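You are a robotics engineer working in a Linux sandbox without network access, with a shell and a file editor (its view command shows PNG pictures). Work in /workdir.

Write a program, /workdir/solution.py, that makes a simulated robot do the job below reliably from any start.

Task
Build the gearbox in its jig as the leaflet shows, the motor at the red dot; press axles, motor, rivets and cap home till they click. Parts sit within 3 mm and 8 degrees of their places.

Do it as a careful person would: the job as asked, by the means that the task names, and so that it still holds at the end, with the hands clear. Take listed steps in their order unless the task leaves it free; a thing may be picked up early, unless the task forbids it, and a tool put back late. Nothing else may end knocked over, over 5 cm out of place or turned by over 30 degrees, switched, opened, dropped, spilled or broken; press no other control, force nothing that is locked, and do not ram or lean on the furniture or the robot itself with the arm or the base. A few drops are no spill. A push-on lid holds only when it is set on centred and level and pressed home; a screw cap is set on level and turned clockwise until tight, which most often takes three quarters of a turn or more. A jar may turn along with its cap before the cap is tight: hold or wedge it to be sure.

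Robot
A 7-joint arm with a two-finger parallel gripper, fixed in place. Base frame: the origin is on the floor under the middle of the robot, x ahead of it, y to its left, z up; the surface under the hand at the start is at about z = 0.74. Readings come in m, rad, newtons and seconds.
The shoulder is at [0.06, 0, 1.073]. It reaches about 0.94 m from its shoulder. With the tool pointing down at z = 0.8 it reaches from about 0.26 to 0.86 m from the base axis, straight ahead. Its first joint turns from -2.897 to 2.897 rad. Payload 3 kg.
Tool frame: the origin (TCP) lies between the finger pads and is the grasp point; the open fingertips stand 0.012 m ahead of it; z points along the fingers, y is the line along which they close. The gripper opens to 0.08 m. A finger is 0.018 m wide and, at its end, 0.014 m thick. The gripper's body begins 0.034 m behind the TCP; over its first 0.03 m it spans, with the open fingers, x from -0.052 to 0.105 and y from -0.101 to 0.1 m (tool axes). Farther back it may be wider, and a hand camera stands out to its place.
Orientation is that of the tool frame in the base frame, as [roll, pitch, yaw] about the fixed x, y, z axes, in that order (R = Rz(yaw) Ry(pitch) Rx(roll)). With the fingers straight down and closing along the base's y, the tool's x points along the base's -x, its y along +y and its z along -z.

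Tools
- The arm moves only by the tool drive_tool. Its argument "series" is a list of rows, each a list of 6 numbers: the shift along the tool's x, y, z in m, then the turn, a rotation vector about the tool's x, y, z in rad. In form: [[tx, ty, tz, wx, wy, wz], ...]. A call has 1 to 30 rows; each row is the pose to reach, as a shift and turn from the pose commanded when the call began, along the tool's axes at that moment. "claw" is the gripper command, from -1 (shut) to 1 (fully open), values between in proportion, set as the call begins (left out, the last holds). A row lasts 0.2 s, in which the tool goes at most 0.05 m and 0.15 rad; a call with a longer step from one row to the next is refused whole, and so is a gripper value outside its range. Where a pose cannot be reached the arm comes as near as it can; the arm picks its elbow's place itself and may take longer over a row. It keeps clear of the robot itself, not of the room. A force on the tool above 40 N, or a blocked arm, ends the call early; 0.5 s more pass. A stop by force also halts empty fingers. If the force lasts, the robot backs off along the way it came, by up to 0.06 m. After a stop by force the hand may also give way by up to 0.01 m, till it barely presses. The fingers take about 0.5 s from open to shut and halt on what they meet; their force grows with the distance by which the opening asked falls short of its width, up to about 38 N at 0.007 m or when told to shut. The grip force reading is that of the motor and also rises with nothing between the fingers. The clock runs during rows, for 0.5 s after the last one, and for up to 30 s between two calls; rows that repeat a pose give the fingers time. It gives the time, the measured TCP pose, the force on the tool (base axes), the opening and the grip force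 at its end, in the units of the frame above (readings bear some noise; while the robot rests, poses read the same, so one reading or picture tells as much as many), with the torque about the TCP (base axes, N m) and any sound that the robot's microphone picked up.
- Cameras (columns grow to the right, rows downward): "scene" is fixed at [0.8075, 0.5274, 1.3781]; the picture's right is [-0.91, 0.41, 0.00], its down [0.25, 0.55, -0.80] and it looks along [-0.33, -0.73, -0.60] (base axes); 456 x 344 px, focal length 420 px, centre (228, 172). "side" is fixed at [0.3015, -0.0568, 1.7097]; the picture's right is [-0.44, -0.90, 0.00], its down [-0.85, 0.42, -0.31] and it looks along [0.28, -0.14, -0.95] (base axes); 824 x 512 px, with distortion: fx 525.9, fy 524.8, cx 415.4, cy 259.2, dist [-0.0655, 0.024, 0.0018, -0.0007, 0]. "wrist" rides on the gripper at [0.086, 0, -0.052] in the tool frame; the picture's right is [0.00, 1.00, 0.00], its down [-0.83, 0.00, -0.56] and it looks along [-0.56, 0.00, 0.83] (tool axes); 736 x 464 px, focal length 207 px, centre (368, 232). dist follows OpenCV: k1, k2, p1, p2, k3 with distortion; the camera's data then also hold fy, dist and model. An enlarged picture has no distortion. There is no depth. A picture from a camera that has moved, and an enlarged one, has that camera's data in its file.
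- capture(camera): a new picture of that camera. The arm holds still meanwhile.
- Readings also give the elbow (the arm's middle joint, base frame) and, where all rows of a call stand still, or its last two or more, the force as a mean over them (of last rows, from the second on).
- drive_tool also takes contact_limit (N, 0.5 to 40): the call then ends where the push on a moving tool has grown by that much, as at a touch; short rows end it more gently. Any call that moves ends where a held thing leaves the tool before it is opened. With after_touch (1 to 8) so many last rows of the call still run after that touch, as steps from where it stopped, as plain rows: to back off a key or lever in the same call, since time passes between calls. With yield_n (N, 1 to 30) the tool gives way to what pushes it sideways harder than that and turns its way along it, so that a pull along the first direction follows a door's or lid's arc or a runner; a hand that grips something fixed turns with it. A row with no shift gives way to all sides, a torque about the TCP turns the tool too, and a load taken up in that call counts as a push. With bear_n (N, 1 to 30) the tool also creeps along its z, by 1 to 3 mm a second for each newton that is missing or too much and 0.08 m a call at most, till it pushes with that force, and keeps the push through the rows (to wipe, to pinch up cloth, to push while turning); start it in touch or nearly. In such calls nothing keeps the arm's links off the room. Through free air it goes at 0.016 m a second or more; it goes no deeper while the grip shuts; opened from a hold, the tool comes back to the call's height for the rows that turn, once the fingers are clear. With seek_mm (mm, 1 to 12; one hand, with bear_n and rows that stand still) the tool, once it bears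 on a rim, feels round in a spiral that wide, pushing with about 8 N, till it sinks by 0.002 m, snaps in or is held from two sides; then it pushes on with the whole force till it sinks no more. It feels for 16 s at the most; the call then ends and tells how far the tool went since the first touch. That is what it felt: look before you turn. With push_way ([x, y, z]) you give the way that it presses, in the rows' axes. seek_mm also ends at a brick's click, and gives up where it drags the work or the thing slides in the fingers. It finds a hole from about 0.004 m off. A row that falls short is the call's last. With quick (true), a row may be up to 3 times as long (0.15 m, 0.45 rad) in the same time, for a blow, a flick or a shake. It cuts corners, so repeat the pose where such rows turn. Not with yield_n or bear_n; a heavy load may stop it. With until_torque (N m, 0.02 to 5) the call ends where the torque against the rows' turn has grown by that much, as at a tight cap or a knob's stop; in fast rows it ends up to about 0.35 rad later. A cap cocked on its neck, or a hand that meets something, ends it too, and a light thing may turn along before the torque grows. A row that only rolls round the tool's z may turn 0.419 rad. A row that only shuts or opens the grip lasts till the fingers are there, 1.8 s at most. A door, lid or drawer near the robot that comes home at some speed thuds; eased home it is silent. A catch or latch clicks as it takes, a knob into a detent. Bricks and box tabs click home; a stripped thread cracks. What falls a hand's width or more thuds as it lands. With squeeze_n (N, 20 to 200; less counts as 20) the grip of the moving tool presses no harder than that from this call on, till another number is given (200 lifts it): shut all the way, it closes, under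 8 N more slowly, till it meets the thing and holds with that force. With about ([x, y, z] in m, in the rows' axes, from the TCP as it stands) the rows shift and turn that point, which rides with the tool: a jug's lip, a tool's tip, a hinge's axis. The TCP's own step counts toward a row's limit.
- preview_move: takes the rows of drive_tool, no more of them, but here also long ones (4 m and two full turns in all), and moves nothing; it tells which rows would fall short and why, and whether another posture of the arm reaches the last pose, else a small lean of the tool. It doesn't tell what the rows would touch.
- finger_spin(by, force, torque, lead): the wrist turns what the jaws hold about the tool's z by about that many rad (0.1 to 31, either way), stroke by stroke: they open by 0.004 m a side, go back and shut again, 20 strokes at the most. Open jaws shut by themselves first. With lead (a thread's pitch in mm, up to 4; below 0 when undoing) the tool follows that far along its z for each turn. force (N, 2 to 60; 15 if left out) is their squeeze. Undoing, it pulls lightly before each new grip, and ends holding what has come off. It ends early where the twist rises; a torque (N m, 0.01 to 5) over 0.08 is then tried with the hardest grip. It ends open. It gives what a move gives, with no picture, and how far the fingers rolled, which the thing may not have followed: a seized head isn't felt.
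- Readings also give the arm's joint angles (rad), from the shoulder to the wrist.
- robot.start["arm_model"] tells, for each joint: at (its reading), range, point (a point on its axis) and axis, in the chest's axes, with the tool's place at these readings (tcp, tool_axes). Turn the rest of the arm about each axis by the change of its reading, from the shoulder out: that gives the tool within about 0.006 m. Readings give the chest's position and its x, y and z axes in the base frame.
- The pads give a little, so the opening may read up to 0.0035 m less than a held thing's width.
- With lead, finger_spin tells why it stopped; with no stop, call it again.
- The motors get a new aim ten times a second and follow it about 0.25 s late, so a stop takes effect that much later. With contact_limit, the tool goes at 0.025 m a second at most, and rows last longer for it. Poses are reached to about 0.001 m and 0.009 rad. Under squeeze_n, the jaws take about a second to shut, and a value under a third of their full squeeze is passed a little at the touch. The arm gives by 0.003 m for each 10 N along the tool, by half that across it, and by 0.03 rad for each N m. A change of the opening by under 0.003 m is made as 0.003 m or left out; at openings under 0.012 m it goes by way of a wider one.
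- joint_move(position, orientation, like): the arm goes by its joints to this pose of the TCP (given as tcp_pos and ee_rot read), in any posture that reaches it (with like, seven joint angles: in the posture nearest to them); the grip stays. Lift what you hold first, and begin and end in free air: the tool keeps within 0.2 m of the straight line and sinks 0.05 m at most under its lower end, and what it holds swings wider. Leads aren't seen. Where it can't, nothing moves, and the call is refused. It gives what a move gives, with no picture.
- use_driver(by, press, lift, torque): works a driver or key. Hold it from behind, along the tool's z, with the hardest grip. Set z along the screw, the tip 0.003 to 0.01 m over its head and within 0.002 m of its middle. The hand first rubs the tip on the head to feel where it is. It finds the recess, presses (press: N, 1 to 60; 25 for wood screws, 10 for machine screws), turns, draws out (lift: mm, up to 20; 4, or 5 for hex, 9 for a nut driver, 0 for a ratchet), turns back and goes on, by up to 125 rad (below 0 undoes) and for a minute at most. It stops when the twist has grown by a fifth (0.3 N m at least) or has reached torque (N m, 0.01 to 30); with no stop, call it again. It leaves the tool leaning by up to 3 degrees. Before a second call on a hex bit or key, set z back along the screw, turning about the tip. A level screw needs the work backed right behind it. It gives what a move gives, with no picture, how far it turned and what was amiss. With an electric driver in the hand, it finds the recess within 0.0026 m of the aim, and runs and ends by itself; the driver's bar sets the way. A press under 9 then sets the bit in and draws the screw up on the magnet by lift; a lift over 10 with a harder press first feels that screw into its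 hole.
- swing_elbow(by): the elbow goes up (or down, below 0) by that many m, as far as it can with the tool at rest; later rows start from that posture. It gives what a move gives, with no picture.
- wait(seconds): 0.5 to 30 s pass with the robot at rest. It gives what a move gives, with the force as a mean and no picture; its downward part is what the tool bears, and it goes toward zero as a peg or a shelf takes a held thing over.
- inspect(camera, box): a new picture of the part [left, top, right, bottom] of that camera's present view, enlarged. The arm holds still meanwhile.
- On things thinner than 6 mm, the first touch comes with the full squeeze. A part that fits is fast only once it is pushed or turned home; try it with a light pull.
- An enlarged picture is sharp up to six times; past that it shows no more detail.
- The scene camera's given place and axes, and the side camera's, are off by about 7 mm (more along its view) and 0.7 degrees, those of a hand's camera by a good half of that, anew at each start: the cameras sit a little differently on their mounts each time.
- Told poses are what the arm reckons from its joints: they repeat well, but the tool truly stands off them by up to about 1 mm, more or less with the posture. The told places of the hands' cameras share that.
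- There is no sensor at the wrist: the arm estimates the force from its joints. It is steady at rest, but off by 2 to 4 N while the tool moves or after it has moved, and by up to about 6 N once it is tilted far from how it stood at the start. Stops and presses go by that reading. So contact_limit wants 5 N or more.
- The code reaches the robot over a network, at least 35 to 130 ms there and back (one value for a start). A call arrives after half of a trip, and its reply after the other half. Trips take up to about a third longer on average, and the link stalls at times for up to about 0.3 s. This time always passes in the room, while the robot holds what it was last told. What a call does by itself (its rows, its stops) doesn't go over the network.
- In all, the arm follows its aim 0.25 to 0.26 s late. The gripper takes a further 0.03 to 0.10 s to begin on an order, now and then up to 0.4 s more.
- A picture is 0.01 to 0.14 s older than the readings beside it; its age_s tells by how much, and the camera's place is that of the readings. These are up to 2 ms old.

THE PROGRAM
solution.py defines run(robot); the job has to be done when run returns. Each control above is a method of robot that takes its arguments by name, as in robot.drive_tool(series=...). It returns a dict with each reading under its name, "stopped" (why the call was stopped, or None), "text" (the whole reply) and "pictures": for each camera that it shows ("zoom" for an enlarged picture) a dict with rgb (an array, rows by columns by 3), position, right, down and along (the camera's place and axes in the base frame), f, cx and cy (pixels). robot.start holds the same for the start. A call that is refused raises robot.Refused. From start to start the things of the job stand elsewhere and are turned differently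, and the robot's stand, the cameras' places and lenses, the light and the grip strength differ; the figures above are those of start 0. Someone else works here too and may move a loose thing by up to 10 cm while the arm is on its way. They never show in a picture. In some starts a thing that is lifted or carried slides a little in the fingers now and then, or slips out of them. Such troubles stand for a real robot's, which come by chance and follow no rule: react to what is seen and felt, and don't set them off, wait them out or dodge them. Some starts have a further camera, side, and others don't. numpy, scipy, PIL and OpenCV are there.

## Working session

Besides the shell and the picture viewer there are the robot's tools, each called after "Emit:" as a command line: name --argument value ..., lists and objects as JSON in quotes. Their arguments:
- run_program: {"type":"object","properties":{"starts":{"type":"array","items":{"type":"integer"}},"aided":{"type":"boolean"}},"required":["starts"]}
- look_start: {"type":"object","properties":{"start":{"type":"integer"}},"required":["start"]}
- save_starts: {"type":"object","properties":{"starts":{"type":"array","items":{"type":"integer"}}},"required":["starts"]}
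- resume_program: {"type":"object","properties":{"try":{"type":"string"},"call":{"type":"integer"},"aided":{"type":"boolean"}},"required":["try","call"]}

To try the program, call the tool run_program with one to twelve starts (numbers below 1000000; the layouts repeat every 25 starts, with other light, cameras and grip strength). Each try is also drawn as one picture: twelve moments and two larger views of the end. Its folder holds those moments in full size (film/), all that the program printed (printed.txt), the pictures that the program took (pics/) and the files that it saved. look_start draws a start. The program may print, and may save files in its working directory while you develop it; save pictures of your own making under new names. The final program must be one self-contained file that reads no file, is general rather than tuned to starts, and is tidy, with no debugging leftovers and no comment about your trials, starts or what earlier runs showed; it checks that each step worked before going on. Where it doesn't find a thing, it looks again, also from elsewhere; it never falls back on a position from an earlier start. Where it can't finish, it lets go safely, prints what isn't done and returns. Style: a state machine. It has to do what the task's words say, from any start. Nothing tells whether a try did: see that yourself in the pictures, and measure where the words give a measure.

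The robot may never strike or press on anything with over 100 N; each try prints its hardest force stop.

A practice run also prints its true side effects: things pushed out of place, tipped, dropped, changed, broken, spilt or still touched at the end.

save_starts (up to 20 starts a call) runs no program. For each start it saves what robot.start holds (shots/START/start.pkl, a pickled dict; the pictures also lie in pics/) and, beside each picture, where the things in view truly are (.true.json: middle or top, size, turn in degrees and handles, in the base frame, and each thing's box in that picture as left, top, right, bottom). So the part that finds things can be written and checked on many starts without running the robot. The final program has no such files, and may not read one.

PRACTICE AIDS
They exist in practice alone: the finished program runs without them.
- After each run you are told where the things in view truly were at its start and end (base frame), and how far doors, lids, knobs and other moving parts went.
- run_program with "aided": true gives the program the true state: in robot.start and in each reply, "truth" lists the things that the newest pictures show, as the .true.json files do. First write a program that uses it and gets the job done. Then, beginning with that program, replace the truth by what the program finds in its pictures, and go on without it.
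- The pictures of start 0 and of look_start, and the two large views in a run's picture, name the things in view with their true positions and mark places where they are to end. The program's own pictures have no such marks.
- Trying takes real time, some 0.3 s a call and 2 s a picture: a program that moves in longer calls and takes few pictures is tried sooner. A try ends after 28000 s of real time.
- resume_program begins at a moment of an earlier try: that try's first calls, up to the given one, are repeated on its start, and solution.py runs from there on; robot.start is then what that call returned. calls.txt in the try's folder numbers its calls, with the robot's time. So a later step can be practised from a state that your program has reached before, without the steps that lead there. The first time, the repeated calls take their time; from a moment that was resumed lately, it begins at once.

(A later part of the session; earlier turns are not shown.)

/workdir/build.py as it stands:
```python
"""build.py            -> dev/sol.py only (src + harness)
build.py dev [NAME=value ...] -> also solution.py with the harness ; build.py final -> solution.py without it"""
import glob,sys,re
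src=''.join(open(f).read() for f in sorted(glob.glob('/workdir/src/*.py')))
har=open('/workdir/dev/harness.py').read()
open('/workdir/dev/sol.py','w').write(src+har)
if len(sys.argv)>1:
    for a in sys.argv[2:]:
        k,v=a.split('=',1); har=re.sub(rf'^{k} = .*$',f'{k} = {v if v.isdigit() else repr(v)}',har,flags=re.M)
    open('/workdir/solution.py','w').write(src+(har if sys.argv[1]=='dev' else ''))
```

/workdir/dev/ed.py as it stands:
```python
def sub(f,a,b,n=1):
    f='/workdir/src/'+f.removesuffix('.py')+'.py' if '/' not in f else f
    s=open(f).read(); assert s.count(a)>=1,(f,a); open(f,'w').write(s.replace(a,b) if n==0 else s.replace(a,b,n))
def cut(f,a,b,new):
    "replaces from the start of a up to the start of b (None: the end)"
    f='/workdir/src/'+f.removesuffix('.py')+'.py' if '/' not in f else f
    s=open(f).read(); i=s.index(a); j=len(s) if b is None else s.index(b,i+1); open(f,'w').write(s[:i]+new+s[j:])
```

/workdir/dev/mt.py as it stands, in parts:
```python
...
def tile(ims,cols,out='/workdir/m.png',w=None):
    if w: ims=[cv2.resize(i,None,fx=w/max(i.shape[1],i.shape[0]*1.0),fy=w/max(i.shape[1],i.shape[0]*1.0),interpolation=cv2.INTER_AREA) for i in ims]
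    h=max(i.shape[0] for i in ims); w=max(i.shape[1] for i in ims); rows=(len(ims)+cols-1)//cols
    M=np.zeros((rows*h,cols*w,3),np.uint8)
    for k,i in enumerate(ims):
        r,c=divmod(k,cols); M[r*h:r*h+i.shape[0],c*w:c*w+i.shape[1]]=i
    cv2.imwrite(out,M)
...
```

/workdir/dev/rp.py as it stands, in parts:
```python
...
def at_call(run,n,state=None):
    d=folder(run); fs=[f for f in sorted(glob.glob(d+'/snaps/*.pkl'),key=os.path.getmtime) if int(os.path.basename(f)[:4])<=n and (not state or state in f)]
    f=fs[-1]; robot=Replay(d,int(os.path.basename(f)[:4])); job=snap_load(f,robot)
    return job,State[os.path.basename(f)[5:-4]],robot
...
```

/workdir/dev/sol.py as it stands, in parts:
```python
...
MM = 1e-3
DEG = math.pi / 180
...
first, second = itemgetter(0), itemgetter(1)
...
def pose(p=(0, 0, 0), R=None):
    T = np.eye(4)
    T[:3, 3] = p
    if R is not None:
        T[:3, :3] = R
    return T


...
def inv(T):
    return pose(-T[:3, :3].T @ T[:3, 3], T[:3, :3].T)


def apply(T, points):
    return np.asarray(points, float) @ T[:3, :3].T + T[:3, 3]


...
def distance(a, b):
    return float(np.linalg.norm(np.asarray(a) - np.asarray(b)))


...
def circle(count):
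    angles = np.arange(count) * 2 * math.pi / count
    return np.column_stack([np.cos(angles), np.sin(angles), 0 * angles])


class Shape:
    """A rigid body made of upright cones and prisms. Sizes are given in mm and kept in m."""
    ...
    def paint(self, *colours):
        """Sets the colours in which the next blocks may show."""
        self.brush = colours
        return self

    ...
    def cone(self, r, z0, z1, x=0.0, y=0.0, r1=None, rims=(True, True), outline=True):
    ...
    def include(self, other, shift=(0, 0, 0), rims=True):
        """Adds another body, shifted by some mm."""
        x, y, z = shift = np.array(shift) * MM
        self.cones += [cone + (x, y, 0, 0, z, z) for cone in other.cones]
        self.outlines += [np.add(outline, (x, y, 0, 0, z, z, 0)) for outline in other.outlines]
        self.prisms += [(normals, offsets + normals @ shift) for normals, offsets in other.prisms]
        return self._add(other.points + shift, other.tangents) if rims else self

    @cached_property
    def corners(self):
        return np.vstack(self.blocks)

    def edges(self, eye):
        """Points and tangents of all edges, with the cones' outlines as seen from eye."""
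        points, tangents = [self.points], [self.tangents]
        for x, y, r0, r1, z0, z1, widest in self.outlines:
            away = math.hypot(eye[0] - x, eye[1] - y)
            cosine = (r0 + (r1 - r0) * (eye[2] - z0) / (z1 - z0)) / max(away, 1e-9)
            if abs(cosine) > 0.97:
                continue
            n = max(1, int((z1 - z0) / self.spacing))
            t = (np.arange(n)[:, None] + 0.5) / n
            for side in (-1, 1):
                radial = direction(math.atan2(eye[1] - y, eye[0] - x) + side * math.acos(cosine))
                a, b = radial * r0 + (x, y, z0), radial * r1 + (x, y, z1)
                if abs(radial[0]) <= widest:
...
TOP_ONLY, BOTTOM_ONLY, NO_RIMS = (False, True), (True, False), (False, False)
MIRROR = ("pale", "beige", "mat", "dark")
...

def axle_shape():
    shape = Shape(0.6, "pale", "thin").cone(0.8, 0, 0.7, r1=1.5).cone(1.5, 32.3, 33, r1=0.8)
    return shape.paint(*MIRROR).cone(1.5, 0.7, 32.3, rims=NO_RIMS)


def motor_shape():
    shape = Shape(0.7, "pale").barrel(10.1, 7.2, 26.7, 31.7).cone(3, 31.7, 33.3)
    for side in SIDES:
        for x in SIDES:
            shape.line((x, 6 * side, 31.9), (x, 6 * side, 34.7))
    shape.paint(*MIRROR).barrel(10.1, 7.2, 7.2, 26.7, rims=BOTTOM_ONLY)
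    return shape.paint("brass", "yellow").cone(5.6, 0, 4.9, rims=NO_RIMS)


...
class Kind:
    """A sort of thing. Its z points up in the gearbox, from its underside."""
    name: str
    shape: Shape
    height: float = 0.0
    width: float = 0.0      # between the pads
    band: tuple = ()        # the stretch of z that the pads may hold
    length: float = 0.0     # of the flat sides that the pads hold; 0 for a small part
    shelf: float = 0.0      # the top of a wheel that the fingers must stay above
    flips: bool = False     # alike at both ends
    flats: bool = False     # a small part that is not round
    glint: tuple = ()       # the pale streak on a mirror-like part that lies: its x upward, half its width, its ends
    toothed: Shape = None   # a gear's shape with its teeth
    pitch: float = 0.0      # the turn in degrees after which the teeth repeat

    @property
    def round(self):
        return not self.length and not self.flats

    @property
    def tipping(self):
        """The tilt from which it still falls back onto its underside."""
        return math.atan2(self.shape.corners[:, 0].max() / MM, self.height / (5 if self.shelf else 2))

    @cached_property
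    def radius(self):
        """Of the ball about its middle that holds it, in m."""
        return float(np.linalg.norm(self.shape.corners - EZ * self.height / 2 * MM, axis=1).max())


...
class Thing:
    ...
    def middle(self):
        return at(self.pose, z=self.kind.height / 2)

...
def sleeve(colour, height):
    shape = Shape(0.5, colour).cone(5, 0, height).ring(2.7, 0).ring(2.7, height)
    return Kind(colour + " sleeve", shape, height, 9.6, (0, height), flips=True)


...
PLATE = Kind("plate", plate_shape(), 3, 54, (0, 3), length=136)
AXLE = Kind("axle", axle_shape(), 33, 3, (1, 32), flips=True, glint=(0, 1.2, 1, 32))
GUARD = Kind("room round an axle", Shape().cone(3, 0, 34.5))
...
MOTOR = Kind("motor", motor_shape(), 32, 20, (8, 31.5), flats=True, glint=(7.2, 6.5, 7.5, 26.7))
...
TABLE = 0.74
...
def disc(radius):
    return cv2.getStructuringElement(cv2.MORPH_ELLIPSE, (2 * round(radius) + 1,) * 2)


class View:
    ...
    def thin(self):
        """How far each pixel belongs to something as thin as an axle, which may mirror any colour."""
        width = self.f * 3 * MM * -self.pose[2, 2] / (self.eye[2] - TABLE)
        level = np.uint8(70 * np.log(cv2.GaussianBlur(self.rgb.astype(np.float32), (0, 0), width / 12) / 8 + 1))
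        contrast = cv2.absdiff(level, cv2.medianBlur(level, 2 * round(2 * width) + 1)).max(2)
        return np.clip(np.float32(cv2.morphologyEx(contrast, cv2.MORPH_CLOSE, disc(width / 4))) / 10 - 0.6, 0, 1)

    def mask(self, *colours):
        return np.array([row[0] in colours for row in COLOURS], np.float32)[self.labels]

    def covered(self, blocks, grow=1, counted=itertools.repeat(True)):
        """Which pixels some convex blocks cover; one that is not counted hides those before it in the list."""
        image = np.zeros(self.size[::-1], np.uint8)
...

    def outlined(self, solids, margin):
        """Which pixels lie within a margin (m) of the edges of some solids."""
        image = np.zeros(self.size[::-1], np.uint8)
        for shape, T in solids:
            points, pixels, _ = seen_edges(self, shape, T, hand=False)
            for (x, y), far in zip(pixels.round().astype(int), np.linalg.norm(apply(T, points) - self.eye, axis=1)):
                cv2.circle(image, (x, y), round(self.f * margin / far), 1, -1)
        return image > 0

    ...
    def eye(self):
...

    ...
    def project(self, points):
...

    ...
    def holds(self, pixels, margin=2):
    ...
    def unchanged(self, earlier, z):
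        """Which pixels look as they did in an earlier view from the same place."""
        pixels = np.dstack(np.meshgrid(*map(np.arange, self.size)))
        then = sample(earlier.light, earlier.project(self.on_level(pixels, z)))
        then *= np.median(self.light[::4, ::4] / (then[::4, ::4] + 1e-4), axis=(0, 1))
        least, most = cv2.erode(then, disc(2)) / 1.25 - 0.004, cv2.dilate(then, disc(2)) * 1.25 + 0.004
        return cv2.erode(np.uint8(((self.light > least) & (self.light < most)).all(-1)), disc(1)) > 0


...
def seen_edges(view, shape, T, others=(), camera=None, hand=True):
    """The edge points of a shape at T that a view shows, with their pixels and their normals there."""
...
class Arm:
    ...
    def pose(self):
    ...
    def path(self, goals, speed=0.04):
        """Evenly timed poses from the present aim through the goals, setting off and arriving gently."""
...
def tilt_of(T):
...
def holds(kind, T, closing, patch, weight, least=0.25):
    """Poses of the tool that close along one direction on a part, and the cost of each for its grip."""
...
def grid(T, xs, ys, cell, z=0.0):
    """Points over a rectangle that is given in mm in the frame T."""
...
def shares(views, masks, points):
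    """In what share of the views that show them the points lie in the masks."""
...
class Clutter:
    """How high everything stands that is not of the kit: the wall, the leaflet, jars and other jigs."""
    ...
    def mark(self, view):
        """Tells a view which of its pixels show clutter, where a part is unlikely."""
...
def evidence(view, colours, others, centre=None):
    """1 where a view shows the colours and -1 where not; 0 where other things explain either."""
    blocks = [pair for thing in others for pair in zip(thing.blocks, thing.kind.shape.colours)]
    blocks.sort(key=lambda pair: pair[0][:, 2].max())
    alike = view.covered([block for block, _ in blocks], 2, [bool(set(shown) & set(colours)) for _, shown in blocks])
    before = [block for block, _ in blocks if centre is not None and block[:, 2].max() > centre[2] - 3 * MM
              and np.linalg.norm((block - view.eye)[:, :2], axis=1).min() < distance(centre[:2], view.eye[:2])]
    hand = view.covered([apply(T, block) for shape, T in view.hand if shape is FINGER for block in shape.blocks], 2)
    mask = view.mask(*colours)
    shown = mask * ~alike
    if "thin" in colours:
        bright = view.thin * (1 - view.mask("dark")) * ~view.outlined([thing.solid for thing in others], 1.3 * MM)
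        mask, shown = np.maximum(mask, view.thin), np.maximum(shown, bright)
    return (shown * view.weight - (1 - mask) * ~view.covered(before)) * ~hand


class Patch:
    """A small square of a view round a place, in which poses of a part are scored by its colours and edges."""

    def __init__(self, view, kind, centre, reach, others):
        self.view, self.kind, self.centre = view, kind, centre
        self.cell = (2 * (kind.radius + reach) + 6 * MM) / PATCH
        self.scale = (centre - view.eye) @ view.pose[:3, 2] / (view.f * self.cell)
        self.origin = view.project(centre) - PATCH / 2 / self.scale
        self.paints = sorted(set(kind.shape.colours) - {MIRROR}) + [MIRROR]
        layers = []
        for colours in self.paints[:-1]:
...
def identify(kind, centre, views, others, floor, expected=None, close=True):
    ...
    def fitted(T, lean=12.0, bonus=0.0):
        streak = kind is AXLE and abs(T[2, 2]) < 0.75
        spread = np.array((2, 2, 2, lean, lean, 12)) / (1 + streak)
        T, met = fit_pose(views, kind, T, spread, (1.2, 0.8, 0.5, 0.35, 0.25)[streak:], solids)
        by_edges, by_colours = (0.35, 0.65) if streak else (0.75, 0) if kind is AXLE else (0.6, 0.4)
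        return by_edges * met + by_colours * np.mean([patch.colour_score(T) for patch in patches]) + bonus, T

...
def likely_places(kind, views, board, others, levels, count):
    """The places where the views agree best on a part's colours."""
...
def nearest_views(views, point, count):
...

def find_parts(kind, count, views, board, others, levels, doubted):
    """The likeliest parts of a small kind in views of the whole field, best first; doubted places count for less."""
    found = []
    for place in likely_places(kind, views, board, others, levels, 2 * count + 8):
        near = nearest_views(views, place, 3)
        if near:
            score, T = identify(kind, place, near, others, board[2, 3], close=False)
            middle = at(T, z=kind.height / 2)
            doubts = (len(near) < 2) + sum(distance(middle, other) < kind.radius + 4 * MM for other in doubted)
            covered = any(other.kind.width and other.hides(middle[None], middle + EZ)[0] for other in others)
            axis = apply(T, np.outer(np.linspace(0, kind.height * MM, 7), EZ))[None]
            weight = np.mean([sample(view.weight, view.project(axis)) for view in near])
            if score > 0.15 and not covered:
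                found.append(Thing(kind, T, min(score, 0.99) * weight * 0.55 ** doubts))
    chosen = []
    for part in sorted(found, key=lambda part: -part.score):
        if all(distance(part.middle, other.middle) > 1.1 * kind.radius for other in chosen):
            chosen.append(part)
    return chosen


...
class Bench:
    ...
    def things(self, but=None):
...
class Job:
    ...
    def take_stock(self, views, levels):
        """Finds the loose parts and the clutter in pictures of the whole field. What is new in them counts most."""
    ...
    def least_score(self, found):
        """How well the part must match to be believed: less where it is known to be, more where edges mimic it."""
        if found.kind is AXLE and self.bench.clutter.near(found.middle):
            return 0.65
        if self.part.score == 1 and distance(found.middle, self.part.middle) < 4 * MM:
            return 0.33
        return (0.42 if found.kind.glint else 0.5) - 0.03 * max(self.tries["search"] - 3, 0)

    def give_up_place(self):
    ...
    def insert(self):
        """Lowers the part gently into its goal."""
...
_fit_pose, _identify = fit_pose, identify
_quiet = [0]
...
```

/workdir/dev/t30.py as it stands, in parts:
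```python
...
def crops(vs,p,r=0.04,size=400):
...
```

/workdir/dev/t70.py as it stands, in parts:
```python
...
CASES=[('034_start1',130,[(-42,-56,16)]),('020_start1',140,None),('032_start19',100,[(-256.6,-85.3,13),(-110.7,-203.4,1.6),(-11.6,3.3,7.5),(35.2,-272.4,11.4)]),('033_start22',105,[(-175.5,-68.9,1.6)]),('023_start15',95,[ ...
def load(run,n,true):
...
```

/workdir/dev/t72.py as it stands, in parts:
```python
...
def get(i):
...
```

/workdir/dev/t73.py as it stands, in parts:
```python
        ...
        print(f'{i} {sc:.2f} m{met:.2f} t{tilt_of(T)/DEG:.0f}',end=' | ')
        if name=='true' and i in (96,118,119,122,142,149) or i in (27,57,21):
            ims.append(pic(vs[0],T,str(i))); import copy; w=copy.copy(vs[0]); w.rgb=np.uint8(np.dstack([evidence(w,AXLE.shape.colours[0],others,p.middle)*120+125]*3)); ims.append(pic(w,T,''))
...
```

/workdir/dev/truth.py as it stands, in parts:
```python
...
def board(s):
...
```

```bash
cd /workdir/dev; python - <<'EOF'
import sys; sys.path.insert(0,'/workdir/dev')
from ed import *
sub('h_find','streak = kind is AXLE and abs(T[2, 2]) < 0.75\n        spread','streak = int(kind is AXLE and abs(T[2, 2]) < 0.75)\n        spread')
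sub('h_find','''def find_parts(kind, count, views, board, others, levels, doubted):
    """The likeliest parts of a small kind in views of the whole field, best first; doubted places count for less."""
''','''def find_parts(kind, count, views, board, others, levels, doubted, last_seen=None):
    """The likeliest parts of a small kind in views of the whole field, best first.

    Doubted places count for less, and so do those far from where a mislaid part was last seen.
    """
''')
sub('h_find','''            if score > 0.15 and not covered:
''','''            if last_seen is not None:
                weight *= 0.6 + 0.4 * math.exp(-(distance(middle[:2], last_seen[:2]) / 0.1) ** 2)
            if score > 0.15 and not covered:
''')
sub('j_job','levels, doubted)\n                parts = [part','levels, doubted, self.mislaid.get(kind))\n                parts = [part')
EOF
python ../build.py; timeout 570 python t73.py; cat > t75.py <<'EOF'
from t70 import *
sol._quiet[0]=1
for run,n,true in CASES:
    job,vs,true=load(run,n,true); b=job.bench; B=b.board.pose
    j2,_,rb=at_call(run,n,'SEARCH'); last=j2.arm.pose[:3,3]
    job.mislaid={AXLE:last}; t=time.time(); job.take_stock(vs,(2, 7, 12, 18, 25, 33, 41, 50))
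    f=lambda p:f"{np.round(apply(inv(B),p.middle)/MM).astype(int)} t{tilt_of(p.pose)/DEG:.0f} {p.score:.2f}"+('*' if any(distance(p.middle,x)<.012 for x in true) else '')
    print(run,f'{time.time()-t:.0f}s last',np.round(apply(inv(B),last)/MM),[f(p) for p in b.loose if p.kind is AXLE and p.score<1],'spare',[f(p) for p in b.spares[AXLE]])
EOF
python t75.py
```

```text
true: 96 0.61 m0.71 t55 | 118 0.84 m0.59 t90 | 119 0.85 m0.63 t90 | 120 0.78 m0.52 t90 | 121 0.73 m0.72 t114 | 122 0.68 m0.52 t90 | 142 0.55 m0.51 t90 | 143 0.87 m0.73 t90 | 145 0.89 m0.78 t90 | 149 0.83 m0.75 t90 | 178 0.88 m0.61 t90 | 150 0.62 m0.83 t22 | 
up: 0 0.71 m0.91 t0 | 7 0.69 m0.90 t0 | 83 0.71 m0.92 t0 | 179 0.68 m0.88 t0 | 205 0.70 m0.91 t0 | 
seat: 12 0.66 m0.87 t4 | 14 0.65 m0.86 t4 | 38 0.60 m0.77 t0 | 61 0.63 m0.81 t0 | 84 0.66 m0.87 t2 | 175 0.65 m0.85 t0 | 
false: 5 0.51 m0.73 t90 | 17 0.55 m0.47 t90 | 20 0.32 m0.94 t90 | 21 0.39 m0.00 t82 | 22 0.43 m0.55 t19 | 27 0.56 m0.50 t90 | 31 0.61 m0.57 t90 | 43 0.58 m0.49 t90 | 53 0.24 m0.43 t102 | 54 0.27 m0.30 t90 | 57 0.54 m0.42 t45 | 59 0.65 m0.53 t57 | 88 0.42 m0.54 t5 | 95 0.51 m0.70 t9 | 99 0.59 m0.42 t90 | 100 0.50 m0.36 t90 | 102 0.49 m0.51 t75 | 104 0.57 m0.51 t90 | 105 0.24 m0.32 t16 | 114 0.33 m0.47 t57 | 126 0.63 m0.52 t90 | 129 0.53 m0.44 t90 | 137 0.46 m0.34 t64 | 147 0.27 m0.34 t36 | 184 0.44 m0.22 t92 | 193 0.46 m0.43 t90 | 197 0.55 m0.65 t90 | 198 0.48 m0.38 t77 | 201 0.46 m0.49 t70 | 1.486267328262329
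034_start1 10s last [-58. -61.  94.] ['[-42 -57  15] t60 0.53*'] spare ['[-265  -73   10] t60 0.24', '[-285  -75   30] t90 0.20', '[-244  -75   29] t90 0.18']
020_start1 10s last [-91. -64. 120.] ['[-52 -58  19] t90 0.68*'] spare ['[-314 -126   22] t90 0.38', '[-291  -73   26] t90 0.32', '[-255  -75   30] t90 0.24']
032_start19 12s last [  64. -277.   99.] ['[  35 -273   14] t90 0.86*', '[-111 -203    2] t90 0.59*', '[-13   3   7] t90 0.54*', '[-408  -32    2] t90 0.29'] spare ['[-185  -72    6] t90 0.29', '[-347 -145    4] t90 0.27', '[91 53 18] t30 0.23']
033_start22 9s last [-197.  -89.  120.] ['[-176  -69    2] t90 0.93*'] spare ['[-215 -161    3] t90 0.07', '[-358 -172    3] t75 0.06']
023_start15 10s last [-304. -100.   93.] ['[-256  -80   22] t60 0.59'] spare ['[-297  -77   33] t90 0.55', '[-267  -81   39] t30 0.46', '[-298 -123   14] t30 0.40']
```

```bash
cd /workdir/dev; python - <<'EOF'
import sys; sys.path.insert(0,'/workdir/dev')
from ed import *
sub('d_view','cv2.circle(image, (x, y), round(self.f * margin / far), 1, -1)','cv2.circle(image, (x, y), round(self.f * margin / far) + 1, 1, -1)')
EOF
python ../build.py; cat > t76.py <<'EOF'
from t70 import *
import copy
sol._quiet[0]=1
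run,n,true=CASES[2]
job,vs,true=load(run,n,true); b=job.bench; B=b.board.pose
job.mislaid={AXLE:true[0]}; job.take_stock(vs,(2, 7, 12, 18, 25, 33, 41, 50)); b.loose=[p for p in b.loose if p.kind is not AXLE]
b.clutter=Clutter(vs,B,b.things(),26)
for v,o in zip(vs,job.first_views): b.clutter.mark(v).weight*=1-0.75*v.unchanged(o,b.floor+8*MM)
for p in likely_places(AXLE,vs,B,b.things(),(2, 7, 12, 18, 25, 33, 41, 50),16):
    near=nearest_views(vs,p,3)
    if not near: continue
    s,T=sol._identify(AXLE,p,near,b.things(),b.floor,close=False); print(np.round(apply(inv(B),p)/MM),round(s,2),round(tilt_of(T)/DEG),end=' | ')
s,T=sol._identify(AXLE,true[0],nearest_views(vs,true[0],3),b.things(),b.floor,close=False); print('true',s,tilt_of(T)/DEG)
ws=[]
for v in vs:
    w=copy.copy(v); w.rgb=np.uint8(np.dstack([evidence(w,AXLE.shape.colours[0],b.things())*120+125]*3)); ws.append(w)
tile(crops(vs,true[0],0.07,330)+crops(ws,true[0],0.07,330),3)
EOF
python t76.py
```

```text
[-114. -205.    2.] 0.95 90 | [-96. -33.  12.] 0.29 75 | [1. 6. 7.] 0.89 90 | [-18.   2.   7.] 0.9 90 | [-384. -153.   50.] 0.82 30 | [-408.  -18.    2.] 0.64 90 | [  43. -272.   12.] 0.89 90 | [ -98. -198.    2.] 0.96 90 | [-359. -140.    7.] 0.39 90 | [-215.   -6.    2.] 0.02 45 | [-345. -160.   50.] 0.83 30 | [-390. -102.   41.] 0.8 30 | [90. 41. 18.] 0.29 30 | [-384.  -84.   50.] 0.8 30 | [-192.  -60.    7.] 0.34 90 | [  75. -315.    2.] 0.55 90 | true 0.6503593176603317 90.0
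```

View /workdir/m.png

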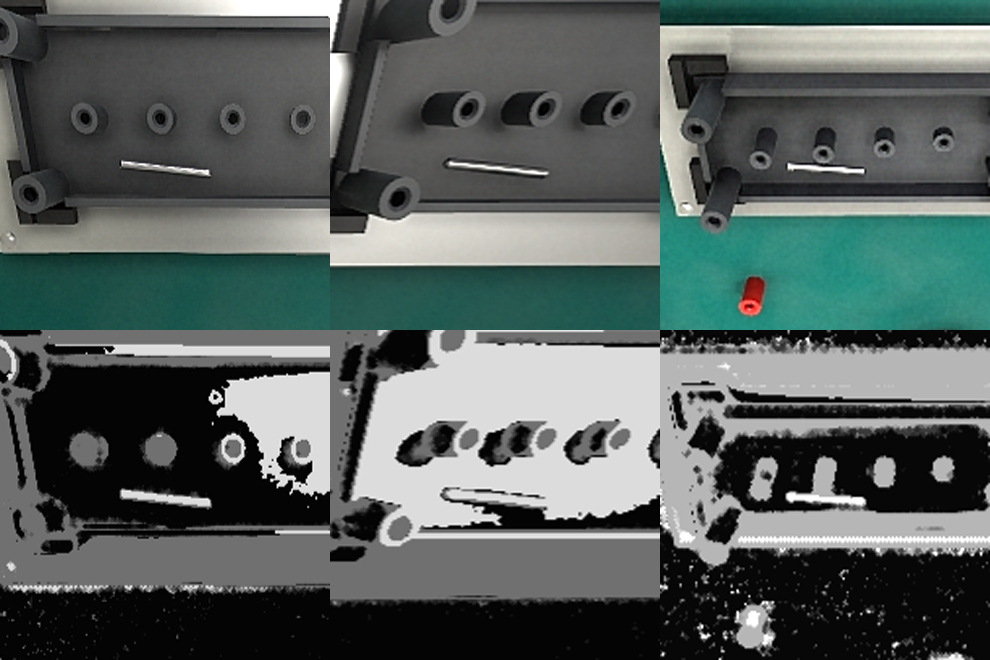

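```bash
cd /workdir/dev; python - <<'EOF'
import sys; sys.path.insert(0,'/workdir/dev')
from ed import *
cut('c_models','def axle_shape():','def motor_shape','''def axle_shape():
    return Shape(0.6, "thin").cone(0.8, 0, 0.7, r1=1.5).cone(1.5, 32.3, 33, r1=0.8).cone(1.5, 0.7, 32.3, rims=NO_RIMS)


''')
sub('c_models',', flips=True, glint=(0, 1.2, 1, 32))',', flips=True)')
cut('h_find','    mask = view.mask(*colours)\n    shown','\n\nclass Patch','''    mask = shown = view.mask(*colours)
    if "thin" in colours:
        mask, shown = view.thin, view.thin * (1 - view.mask("dark"))
        alike |= view.outlined([thing.solid for thing in others], 1.3 * MM)
    return (shown * view.weight * ~alike - (1 - mask) * ~view.covered(before)) * ~hand
''')
sub('j_job','''        if found.kind is AXLE and self.bench.clutter.near(found.middle):
            return 0.65
        if self.part.score == 1 and distance(found.middle, self.part.middle) < 4 * MM:
            return 0.33
        return (0.42 if found.kind.glint else 0.5) - 0.03 * max(self.tries["search"] - 3, 0)
''','''        if found.kind is AXLE and self.bench.clutter.near(found.middle):
            return 0.7
        if self.part.score == 1 and distance(found.middle, self.part.middle) < 4 * MM:
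            return 0.33
        return {MOTOR: 0.42, AXLE: 0.57}.get(found.kind, 0.5) - 0.03 * max(self.tries["search"] - 3, 0)
''')
EOF
python ../build.py;  timeout 570 python t73.py; python t75.py
```

```text
true: 96 0.54 m0.72 t55 | 118 0.82 m0.59 t90 | 119 0.83 m0.63 t90 | 120 0.77 m0.52 t90 | 121 0.23 m0.46 t90 | 122 0.68 m0.51 t90 | 142 0.55 m0.52 t90 | 143 0.86 m0.73 t90 | 145 0.67 m0.72 t81 | 149 0.56 m0.68 t97 | 178 0.87 m0.60 t90 | 150 0.40 m0.53 t39 | 
up: 0 0.71 m0.91 t0 | 7 0.69 m0.90 t0 | 83 0.71 m0.92 t0 | 179 0.68 m0.88 t0 | 205 0.70 m0.91 t0 | 
seat: 12 0.66 m0.87 t4 | 14 0.65 m0.86 t4 | 38 0.60 m0.77 t0 | 61 0.63 m0.81 t0 | 84 0.66 m0.87 t2 | 175 0.65 m0.85 t0 | 
false: 5 0.46 m0.73 t90 | 17 0.26 m0.35 t32 | 20 0.31 m0.72 t90 | 21 0.40 m0.31 t83 | 22 0.43 m0.57 t27 | 27 0.48 m0.45 t58 | 31 0.57 m0.50 t30 | 43 0.47 m0.49 t90 | 53 0.24 m0.32 t16 | 54 0.28 m0.30 t90 | 57 0.42 m0.47 t32 | 59 0.52 m0.53 t57 | 88 0.32 m0.33 t47 | 95 0.56 m0.74 t48 | 99 0.54 m0.43 t49 | 100 0.48 m0.62 t30 | 102 0.29 m0.45 t60 | 104 0.27 m0.37 t26 | 105 0.28 m0.58 t90 | 114 0.31 m0.47 t57 | 126 0.27 m0.36 t10 | 129 0.41 m0.52 t0 | 137 0.39 m0.52 t29 | 147 0.27 m0.34 t36 | 184 0.27 m0.36 t15 | 193 0.34 m0.44 t49 | 197 0.37 m0.71 t90 | 198 0.34 m0.53 t90 | 201 0.32 m0.42 t35 | 1.262402057647705
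034_start1 9s last [-58. -61.  94.] ['[-43 -56  15] t60 0.37*'] spare ['[-245  -76   31] t90 0.23', '[-286  -76   29] t90 0.12', '[-295  -71    3] t75 0.11']
020_start1 10s last [-91. -64. 120.] ['[-53 -58  19] t90 0.30*'] spare ['[-287  -78   32] t90 0.18', '[-323  -70    3] t90 0.09', '[-243  -53    4] t90 0.04']
032_start19 12s last [  64. -277.   99.] ['[  35 -273   14] t90 0.62*', '[-111 -203    2] t90 0.57*', '[-13   3   7] t90 0.51*', '[-408  -32    2] t90 0.29'] spare ['[-408 -168    4] t90 0.25', '[-409  -74    1] t90 0.24', '[-357 -140   16] t15 0.18']
033_start22 8s last [-197.  -89.  120.] ['[-176  -69    2] t90 0.89*'] spare ['[-355 -171    1] t90 0.07', '[-214 -158    0] t90 0.07']
023_start15 11s last [-304. -100.   93.] ['[-256  -80   21] t60 0.43'] spare ['[-291  -71    3] t90 0.24', '[-321  -71    3] t90 0.21', '[-311  -76   29] t90 0.19']
```

```bash
cd /workdir/dev; python - <<'EOF'
import sys; sys.path.insert(0,'/workdir/dev')
from ed import *
cut('c_models','def axle_shape():','def motor_shape','''def axle_shape():
    shape = Shape(0.6, "thin").cone(0.8, 0, 0.7, r1=1.5).cone(1.5, 32.3, 33, r1=0.8)
    return shape.cone(1.5, 0.7, 32.3, rims=NO_RIMS)


''')
cut('d_view','        return np.clip(np.float32(cv2.morphologyEx(contrast','\n    def mask','''        contrast = np.clip(np.float32(cv2.morphologyEx(contrast, cv2.MORPH_CLOSE, disc(width / 4))) / 10 - 0.6, 0, 1)
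        return np.maximum(contrast, cv2.morphologyEx(self.mask("pale"), cv2.MORPH_TOPHAT, np.ones((round(2 * width),) * 2)))
''')
EOF
python ../build.py; sed -i 's/(96,118,119,122,142,149) or i in (27,57,21)/(96,121,145,150,142,149) or i in (31,95,59)/' t73.py; timeout 570 python t73.py; python t75.py
```

```text
true: 96 0.48 m0.64 t50 | 118 0.82 m0.59 t90 | 119 0.83 m0.63 t90 | 120 0.77 m0.52 t90 | 121 0.54 m0.72 t114 | 122 0.68 m0.51 t90 | 142 0.55 m0.52 t90 | 143 0.86 m0.73 t90 | 145 0.77 m0.73 t94 | 149 0.64 m0.75 t90 | 178 0.87 m0.60 t90 | 150 0.40 m0.53 t39 | 
up: 0 0.71 m0.91 t0 | 7 0.69 m0.90 t0 | 83 0.71 m0.92 t0 | 179 0.68 m0.88 t0 | 205 0.70 m0.91 t0 | 
seat: 12 0.66 m0.87 t4 | 14 0.65 m0.86 t4 | 38 0.60 m0.77 t0 | 61 0.63 m0.81 t0 | 84 0.66 m0.87 t2 | 175 0.65 m0.85 t0 | 
false: 5 0.45 m0.73 t90 | 17 0.26 m0.35 t32 | 20 0.31 m0.72 t90 | 21 0.40 m0.31 t83 | 22 0.43 m0.57 t27 | 27 0.51 m0.46 t60 | 31 0.57 m0.50 t30 | 43 0.46 m0.38 t58 | 53 0.24 m0.32 t16 | 54 0.28 m0.30 t90 | 57 0.42 m0.47 t32 | 59 0.52 m0.53 t57 | 88 0.32 m0.33 t47 | 95 0.56 m0.74 t48 | 99 0.53 m0.44 t59 | 100 0.48 m0.62 t30 | 102 0.30 m0.49 t57 | 104 0.23 m0.31 t22 | 105 0.28 m0.58 t90 | 114 0.31 m0.47 t57 | 126 0.27 m0.36 t10 | 129 0.41 m0.53 t30 | 137 0.39 m0.52 t29 | 147 0.37 m0.74 t90 | 184 0.27 m0.36 t15 | 193 0.27 m0.36 t38 | 197 0.29 m0.58 t75 | 198 0.29 m0.42 t61 | 201 0.32 m0.43 t32 | 1.685744285583496
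034_start1 12s last [-58. -61.  94.] ['[-43 -56  15] t60 0.40*'] spare ['[-245  -76   31] t90 0.23', '[-286  -76   29] t90 0.12', '[-295  -71    3] t75 0.11']
020_start1 11s last [-91. -64. 120.] ['[-53 -58  20] t90 0.41*'] spare ['[-287  -78   32] t90 0.19', '[-278 -124   18] t90 0.12', '[-323  -70    3] t90 0.09']
032_start19 13s last [  64. -277.   99.] ['[  35 -273   14] t90 0.62*', '[-111 -203    2] t90 0.57*', '[-11   3   8] t90 0.51*', '[-408  -32    2] t90 0.29'] spare ['[-408 -168    4] t90 0.25', '[-409  -74    1] t90 0.24', '[-357 -140   16] t15 0.18']
033_start22 9s last [-197.  -89.  120.] ['[-176  -69    2] t90 0.89*'] spare ['[-355 -171    1] t90 0.07', '[-214 -158    0] t90 0.07', '[-507   86    9] t60 0.01']
023_start15 11s last [-304. -100.   93.] ['[-256  -80   21] t60 0.45'] spare ['[-291  -71    3] t90 0.24', '[-321  -71    3] t90 0.21', '[-311  -76   29] t90 0.19']
```

View /workdir/m.png

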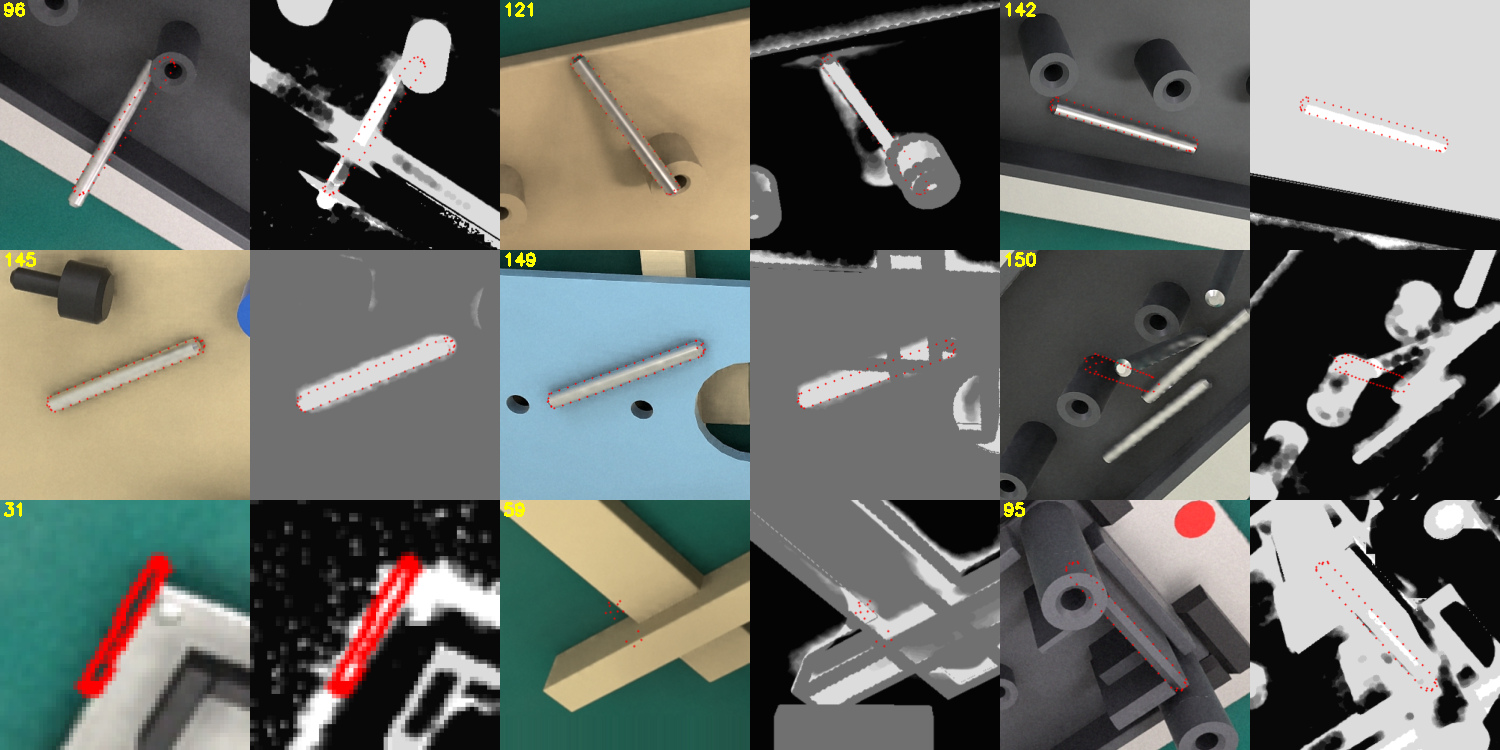

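```bash
cd /workdir/dev; python - <<'EOF'
import sys; sys.path.insert(0,'/workdir/dev')
from ed import *
cut('c_models','def axle_shape():','def motor_shape','''def axle_shape():
    shape = Shape(0.6, "pale", "thin").cone(0.8, 0, 0.7, r1=1.5).cone(1.5, 32.3, 33, r1=0.8)
    return shape.paint(*MIRROR).cone(1.5, 0.7, 32.3, rims=NO_RIMS)


''')
sub('c_models','33, 3, (1, 32), flips=True)','33, 3, (1, 32), flips=True, glint=(0, 1.2, 1, 32))')
cut('d_view','    @cached_property\n    def thin','\n    def mask','''    @cached_property
    def thin(self):
        """Where something as thin as an axle shows: as a pale streak, and in whatever colour it mirrors."""
        width = self.f * 3 * MM * -self.pose[2, 2] / (self.eye[2] - TABLE)
        level = np.uint8(70 * np.log(cv2.GaussianBlur(self.rgb.astype(np.float32), (0, 0), width / 12) / 8 + 1))
        contrast = cv2.absdiff(level, cv2.medianBlur(level, 2 * round(2 * width) + 1)).max(2)
        contrast = np.float32(cv2.morphologyEx(contrast, cv2.MORPH_CLOSE, disc(width / 4)))
        streak = cv2.morphologyEx(self.mask("pale"), cv2.MORPH_TOPHAT, np.ones((round(2 * width),) * 2))
        return streak, np.clip(contrast / 10 - 0.6, 0, 1)
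''')
cut('h_find','    mask = shown = view.mask','\n\nclass Patch','''    mask = view.thin[0] if "thin" in colours else view.mask(*colours)
    shown = mask * ~alike
    if "thin" in colours:
        mask = np.maximum(mask, view.thin[1])
        shown = np.maximum(shown, view.thin[1] * (1 - view.mask("dark")) * ~view.outlined(others, 1.3 * MM))
    return (shown * view.weight - (1 - mask) * ~view.covered(before)) * ~hand
''')
cut('d_view','    def outlined','    @property\n    def eye','''    def outlined(self, things, margin):
        """Which pixels lie within a margin (m) of the edges of some things."""
        image = np.zeros(self.size[::-1], np.uint8)
        for thing in things:
            covers = [other.solid for other in things if other.kind.length and other is not thing]
            points, pixels, _ = seen_edges(self, *thing.solid, covers, hand=False)
            for pixel, far in zip(pixels.round().astype(int), np.linalg.norm(apply(thing.pose, points) - self.eye, axis=1)):
                cv2.circle(image, pixel, round(self.f * margin / far + 0.5), 1, -1)
        return image > 0

''')
EOF
python ../build.py; timeout 570 python t73.py; python t75.py; python t76.py
```

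```text
true: 96 0.58 m0.72 t59 | 118 0.84 m0.59 t90 | 119 0.85 m0.63 t90 | 120 0.78 m0.52 t90 | 121 0.73 m0.72 t114 | 122 0.68 m0.52 t90 | 142 0.55 m0.51 t90 | 143 0.87 m0.73 t90 | 145 0.89 m0.78 t90 | 149 0.80 m0.69 t96 | 178 0.88 m0.61 t90 | 150 0.62 m0.83 t22 | 
up: 0 0.71 m0.91 t0 | 7 0.69 m0.90 t0 | 83 0.71 m0.92 t0 | 179 0.68 m0.88 t0 | 205 0.70 m0.91 t0 | 
seat: 12 0.66 m0.87 t4 | 14 0.65 m0.86 t4 | 38 0.60 m0.77 t0 | 61 0.63 m0.81 t0 | 84 0.66 m0.87 t2 | 175 0.65 m0.85 t0 | 
false: 5 0.51 m0.73 t90 | 17 0.31 m0.42 t30 | 20 0.32 m0.94 t90 | 21 0.44 m0.55 t46 | 22 0.43 m0.55 t19 | 27 0.56 m0.44 t58 | 31 0.65 m0.50 t90 | 43 0.51 m0.49 t90 | 53 0.23 m0.43 t102 | 54 0.28 m0.30 t90 | 57 0.54 m0.42 t45 | 59 0.63 m0.53 t57 | 88 0.42 m0.54 t5 | 95 0.58 m0.71 t23 | 99 0.57 m0.43 t59 | 100 0.43 m0.50 t51 | 102 0.36 m0.52 t73 | 104 0.25 m0.33 t27 | 105 0.28 m0.74 t63 | 114 0.36 m0.47 t57 | 126 0.27 m0.36 t28 | 129 0.56 m0.44 t90 | 137 0.54 m0.46 t64 | 147 0.27 m0.34 t36 | 184 0.55 m0.71 t90 | 193 0.38 m0.58 t90 | 197 0.39 m0.54 t44 | 198 0.41 m0.45 t62 | 201 0.36 m0.50 t69 | 1.6641120910644531
034_start1 14s last [-58. -61.  94.] ['[-42 -57  16] t60 0.51*'] spare ['[-252  -76   29] t90 0.27', '[-263  -53    2] t90 0.09']
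020_start1 14s last [-91. -64. 120.] ['[-52 -58  19] t90 0.68*'] spare ['[-337 -112   27] t30 0.27', '[-287  -78   33] t90 0.25', '[-324  -76   28] t30 0.20']
032_start19 16s last [  64. -277.   99.] ['[  35 -273   14] t90 0.86*', '[  62 -307    4] t90 0.60', '[-111 -203    2] t90 0.59*', '[-13   3   7] t90 0.54*'] spare ['[-408  -32    2] t90 0.30', '[-408 -166    3] t90 0.28', '[-361 -134   15] t30 0.22']
033_start22 11s last [-197.  -89.  120.] ['[-176  -69    2] t90 0.93*'] spare ['[-339 -154   52] t15 0.18', '[-215 -161    3] t90 0.07', '[-358 -172    3] t75 0.06']
023_start15 13s last [-304. -100.   93.] ['[-256  -80   22] t60 0.56'] spare ['[-323  -75   28] t30 0.34', '[-288  -73   10] t60 0.27', '[-298  -98   43] t30 0.25']
[-114. -205.    2.] 0.95 90 | [-96. -33.  12.] 0.3 90 | [-384. -153.   50.] 0.89 60 | [1. 6. 7.] 0.89 90 | [-18.   2.   7.] 0.9 90 | [-347. -160.   50.] 0.85 30 | [91. 44. 12.] 0.34 30 | [-215.   -6.    2.] 0.05 15 | [-408.  -18.    2.] 0.67 90 | [  37. -273.   12.] 0.89 90 | [-389. -102.   41.] 0.84 60 | [ -98. -198.    2.] 0.96 90 | [-384.  -84.   50.] 0.85 30 | [-359. -140.    7.] 0.36 30 | [  75. -315.    2.] 0.62 90 | [-410. -182.    2.] 0.63 90 | true 0.7433723658323288 90.0
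```

```bash
cd /workdir/dev; python - <<'EOF'
import sys; sys.path.insert(0,'/workdir/dev')
from ed import *
sub('d_view','''        return cv2.erode(np.uint8(((self.light > least) & (self.light < most)).all(-1)), disc(1)) > 0
''','''        return cv2.dilate(cv2.erode(np.uint8(((self.light > least) & (self.light < most)).all(-1)), disc(5)), disc(4)) > 0
''')
EOF
python ../build.py; python t75.py; cat t65.py t66.py | head -60
```

```text
034_start1 13s last [-58. -61.  94.] ['[-42 -57  15] t60 0.60*'] spare ['[-252  -76   29] t90 0.27', '[-263  -53    2] t90 0.09']
020_start1 13s last [-91. -64. 120.] ['[-52 -58  19] t90 0.70*'] spare ['[-337 -112   27] t30 0.27', '[-287  -78   33] t90 0.25', '[-324  -76   28] t30 0.22']
032_start19 16s last [  64. -277.   99.] ['[  35 -273   14] t90 0.86*', '[  62 -307    4] t90 0.60', '[-111 -203    2] t90 0.59*', '[-13   3   7] t90 0.54*'] spare ['[-408  -32    2] t90 0.30', '[-408 -166    3] t90 0.28', '[-361 -134   15] t30 0.22']
033_start22 10s last [-197.  -89.  120.] ['[-176  -69    2] t90 0.93*'] spare ['[-339 -154   52] t15 0.18', '[-215 -161    3] t90 0.07', '[-358 -172    3] t75 0.06']
023_start15 14s last [-304. -100.   93.] ['[-256  -80   22] t60 0.56'] spare ['[-323  -75   28] t30 0.36', '[-288  -73   10] t60 0.27', '[-297  -98   44] t30 0.26']
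from t50 import *
np.set_printoptions(legacy='1.25',precision=1,suppress=True,linewidth=200)
job,st,robot=at_call('033_start23',349,'PLAN'); b=job.bench; p=job.part; B=b.board.pose
print('reach',b.reach(p),'shoulder',apply(inv(B),b.joints.shoulder)/MM, 'plate',apply(inv(B),b.loose_plate().middle)/MM,b.reach(b.loose_plate()))
ys=np.arange(200,60,-8); xs=np.arange(100,290,8)
print('    ',' '.join(f'{x:3d}' for x in xs))
for y in ys: print(f'{y:4d}',' '.join(f'{int(v/MM):3d}' for v in b.clutter.at(apply(B,np.array([[(x,y,0) for x in xs]])*MM))[0]))
plate=b.loose_plate(); ways=list(ways_to_take(PLATE, plate.pose, b.site(plate.middle, plate)))
for end in SIDES:
    g=b.rake_goal(p,plate,end); print('end',end,'poses',g and len(g.poses))
    far=[[x for x in way if end*(inv(x.part)@x.tool)[0,3]<-20*MM] for way in ways]; print([len(f) for f in far])
    if not g: continue
    print(' yaws',sorted(set(np.round([heading(inv(B)@T)/DEG for T in g.poses]))))
    site=b.site(g.seat[:3,3],plate,False,160)
    for f in far:
        if not f: continue
        H=np.array([inv(x.part)@x.tool for x in f]); A=(g.poses@H[:,None]).reshape(-1,4,4)
        tilt=np.degrees(np.arccos(-A[:,2,2]))<60; A=A[tilt]
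        r=np.isfinite(site.reach(A)); bo=np.isfinite(site.body(A)); fi=np.isfinite(site.fingers(A,finger_points(54,58)))
        print('  n',len(A),'reach',r.sum(),'body',bo.sum(),'fing',fi.sum(),'r&b',(r&bo).sum(),'all',(r&bo&fi).sum(), 'leans',sorted(set(np.round(np.degrees(np.arcsin(-H[:,0,2]))))),'x',sorted(set(np.round(H[:,0,3]/MM/10)*10)))
from t50 import *
np.set_printoptions(legacy='1.25',precision=1,suppress=True,linewidth=200)
job,st,robot=at_call('033_start23',349,'PLAN'); self=b=job.bench; part=job.part; B=b.board.pose; plate=b.loose_plate()
ways=list(ways_to_take(PLATE, plate.pose, b.site(plate.middle, plate)))
corners, inward = np.vstack(part.blocks), -direction(self.joints.bearing(part.middle))
drawn=[plate,part]
before, after = (self.relief(things, part.middle, 220, 1, (2,)) for things in (self.things(part), [thing for thing in self.things() if thing not in drawn]))
outline = np.array([(x, y, 0) for x in range(-68, 69, 4) for y in range(-27, 28, 6)]) * MM
site=b.site(part.middle,plate,False,160)
for end in SIDES:
  H=np.array([inv(x.part)@x.tool for way in ways for x in way if end*(inv(x.part)@x.tool)[0,3]<-20*MM])
  for yaw, slope, off in itertools.product(range(-150, -70, 5), (22, 28, 35, 42,50), (0,-4,4,-12,12,-20,20)):
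    back=B[:3,:3]@direction(yaw*DEG); side=np.cross(EZ,back)
    foot = part.middle + back * (((corners - part.middle) @ back).min() - 4 * MM)+side*off*MM
    foot[2] = corners[:, 2].min() + 1.5 * MM
    T = pose(foot, rot(EZ * math.atan2(back[1],back[0])) @ rot(-EY * slope * DEG)) @ flat_pose(68 * MM, 0, 0, math.pi * (end > 0))
    res=[]
    for swerve in range(-40,41,10):
        way=rot(EZ*swerve*DEG)@back
        lead = np.ptp(corners[:, 2]) / math.tan(slope * DEG) / (way @ back)
        T0=moved(T,-way*lead)
        if before.room(apply(T0,outline))[0]<=0: continue
        ts=np.arange(-lead,RAKE,4*MM)
        ok=after.room(apply(T,outline)+ts[:,None,None]*way)[0]>0
        ok&=(after.room(corners+1.5*MM*EZ+(ts[:,None,None]+8*MM)*way)[0]>0)|(ts<0)
        d=ts[np.argmin(ok)-1] if not ok.all() else RAKE
        if not ok[0] or d<20*MM: continue
        c=site.rate(T0@H,finger_points(54,58))+site.rate(moved(T,way*d)@H,finger_points(54,58))
        if np.isfinite(c).any(): res.append((swerve,int(d/MM),round(c.min(),1)))
    if res: print(end,yaw,slope,off,res)
```

```bash
cd /workdir/dev; cat >> t76.py <<'EOF'
print()
for v in vs:
    px=v.project(true[0])
    if v.holds(px): e=evidence(v,AXLE.shape.colours[0],b.things()); x,y=np.round(px).astype(int); print(np.round(apply(inv(B),v.eye)/MM),e[y-5:y+6,x].round(1),v.weight[y,x])
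masks=[evidence(v,AXLE.shape.colours[0],b.things()).clip(0) for v in vs]
for z in (7,12,13.5,15,18):
    s=shares(vs,masks,grid(B,(-280,-230),(-100,-70),1.5,z)); print(z,s.max().round(2))
EOF
python t76.py | tail -12
```

```text
[-114. -205.    2.] 0.95 90 | [-96. -33.  12.] 0.31 90 | [-384. -153.   50.] 0.89 60 | [1. 6. 7.] 0.9 90 | [-18.   2.   7.] 0.9 90 | [-347. -160.   50.] 0.85 30 | [91. 44. 12.] 0.34 30 | [-215.   -6.    2.] 0.05 30 | [-408.  -18.    2.] 0.67 90 | [  37. -273.   12.] 0.89 90 | [-389. -102.   41.] 0.84 60 | [ -98. -198.    2.] 0.96 90 | [-384.  -84.   50.] 0.85 30 | [-359. -140.    7.] 0.36 30 | [  75. -315.    2.] 0.62 90 | [-410. -182.    2.] 0.63 90 | true 0.7433723658323288 90.0

[-287. -251.  253.] [ 0.  0.  0.  0.  0.  0.  0.  1.  1.  0. -1.] 1.0
[-286. -101.  252.] [-1.  -1.  -0.6 -0.6  0.   1.   1.   1.   1.   0.  -0.4] 1.0
[-109. -101.  254.] [-1.  -1.  -1.  -1.  -0.7  1.   1.   1.   1.   0.   0. ] 1.0
[-107. -250.  254.] [-1.  -1.  -1.  -1.  -1.   0.   1.   1.   1.  -0.5 -0.9] 1.0
7 0.75
12 0.83
13.5 1.0
15 1.0
18 0.83
```

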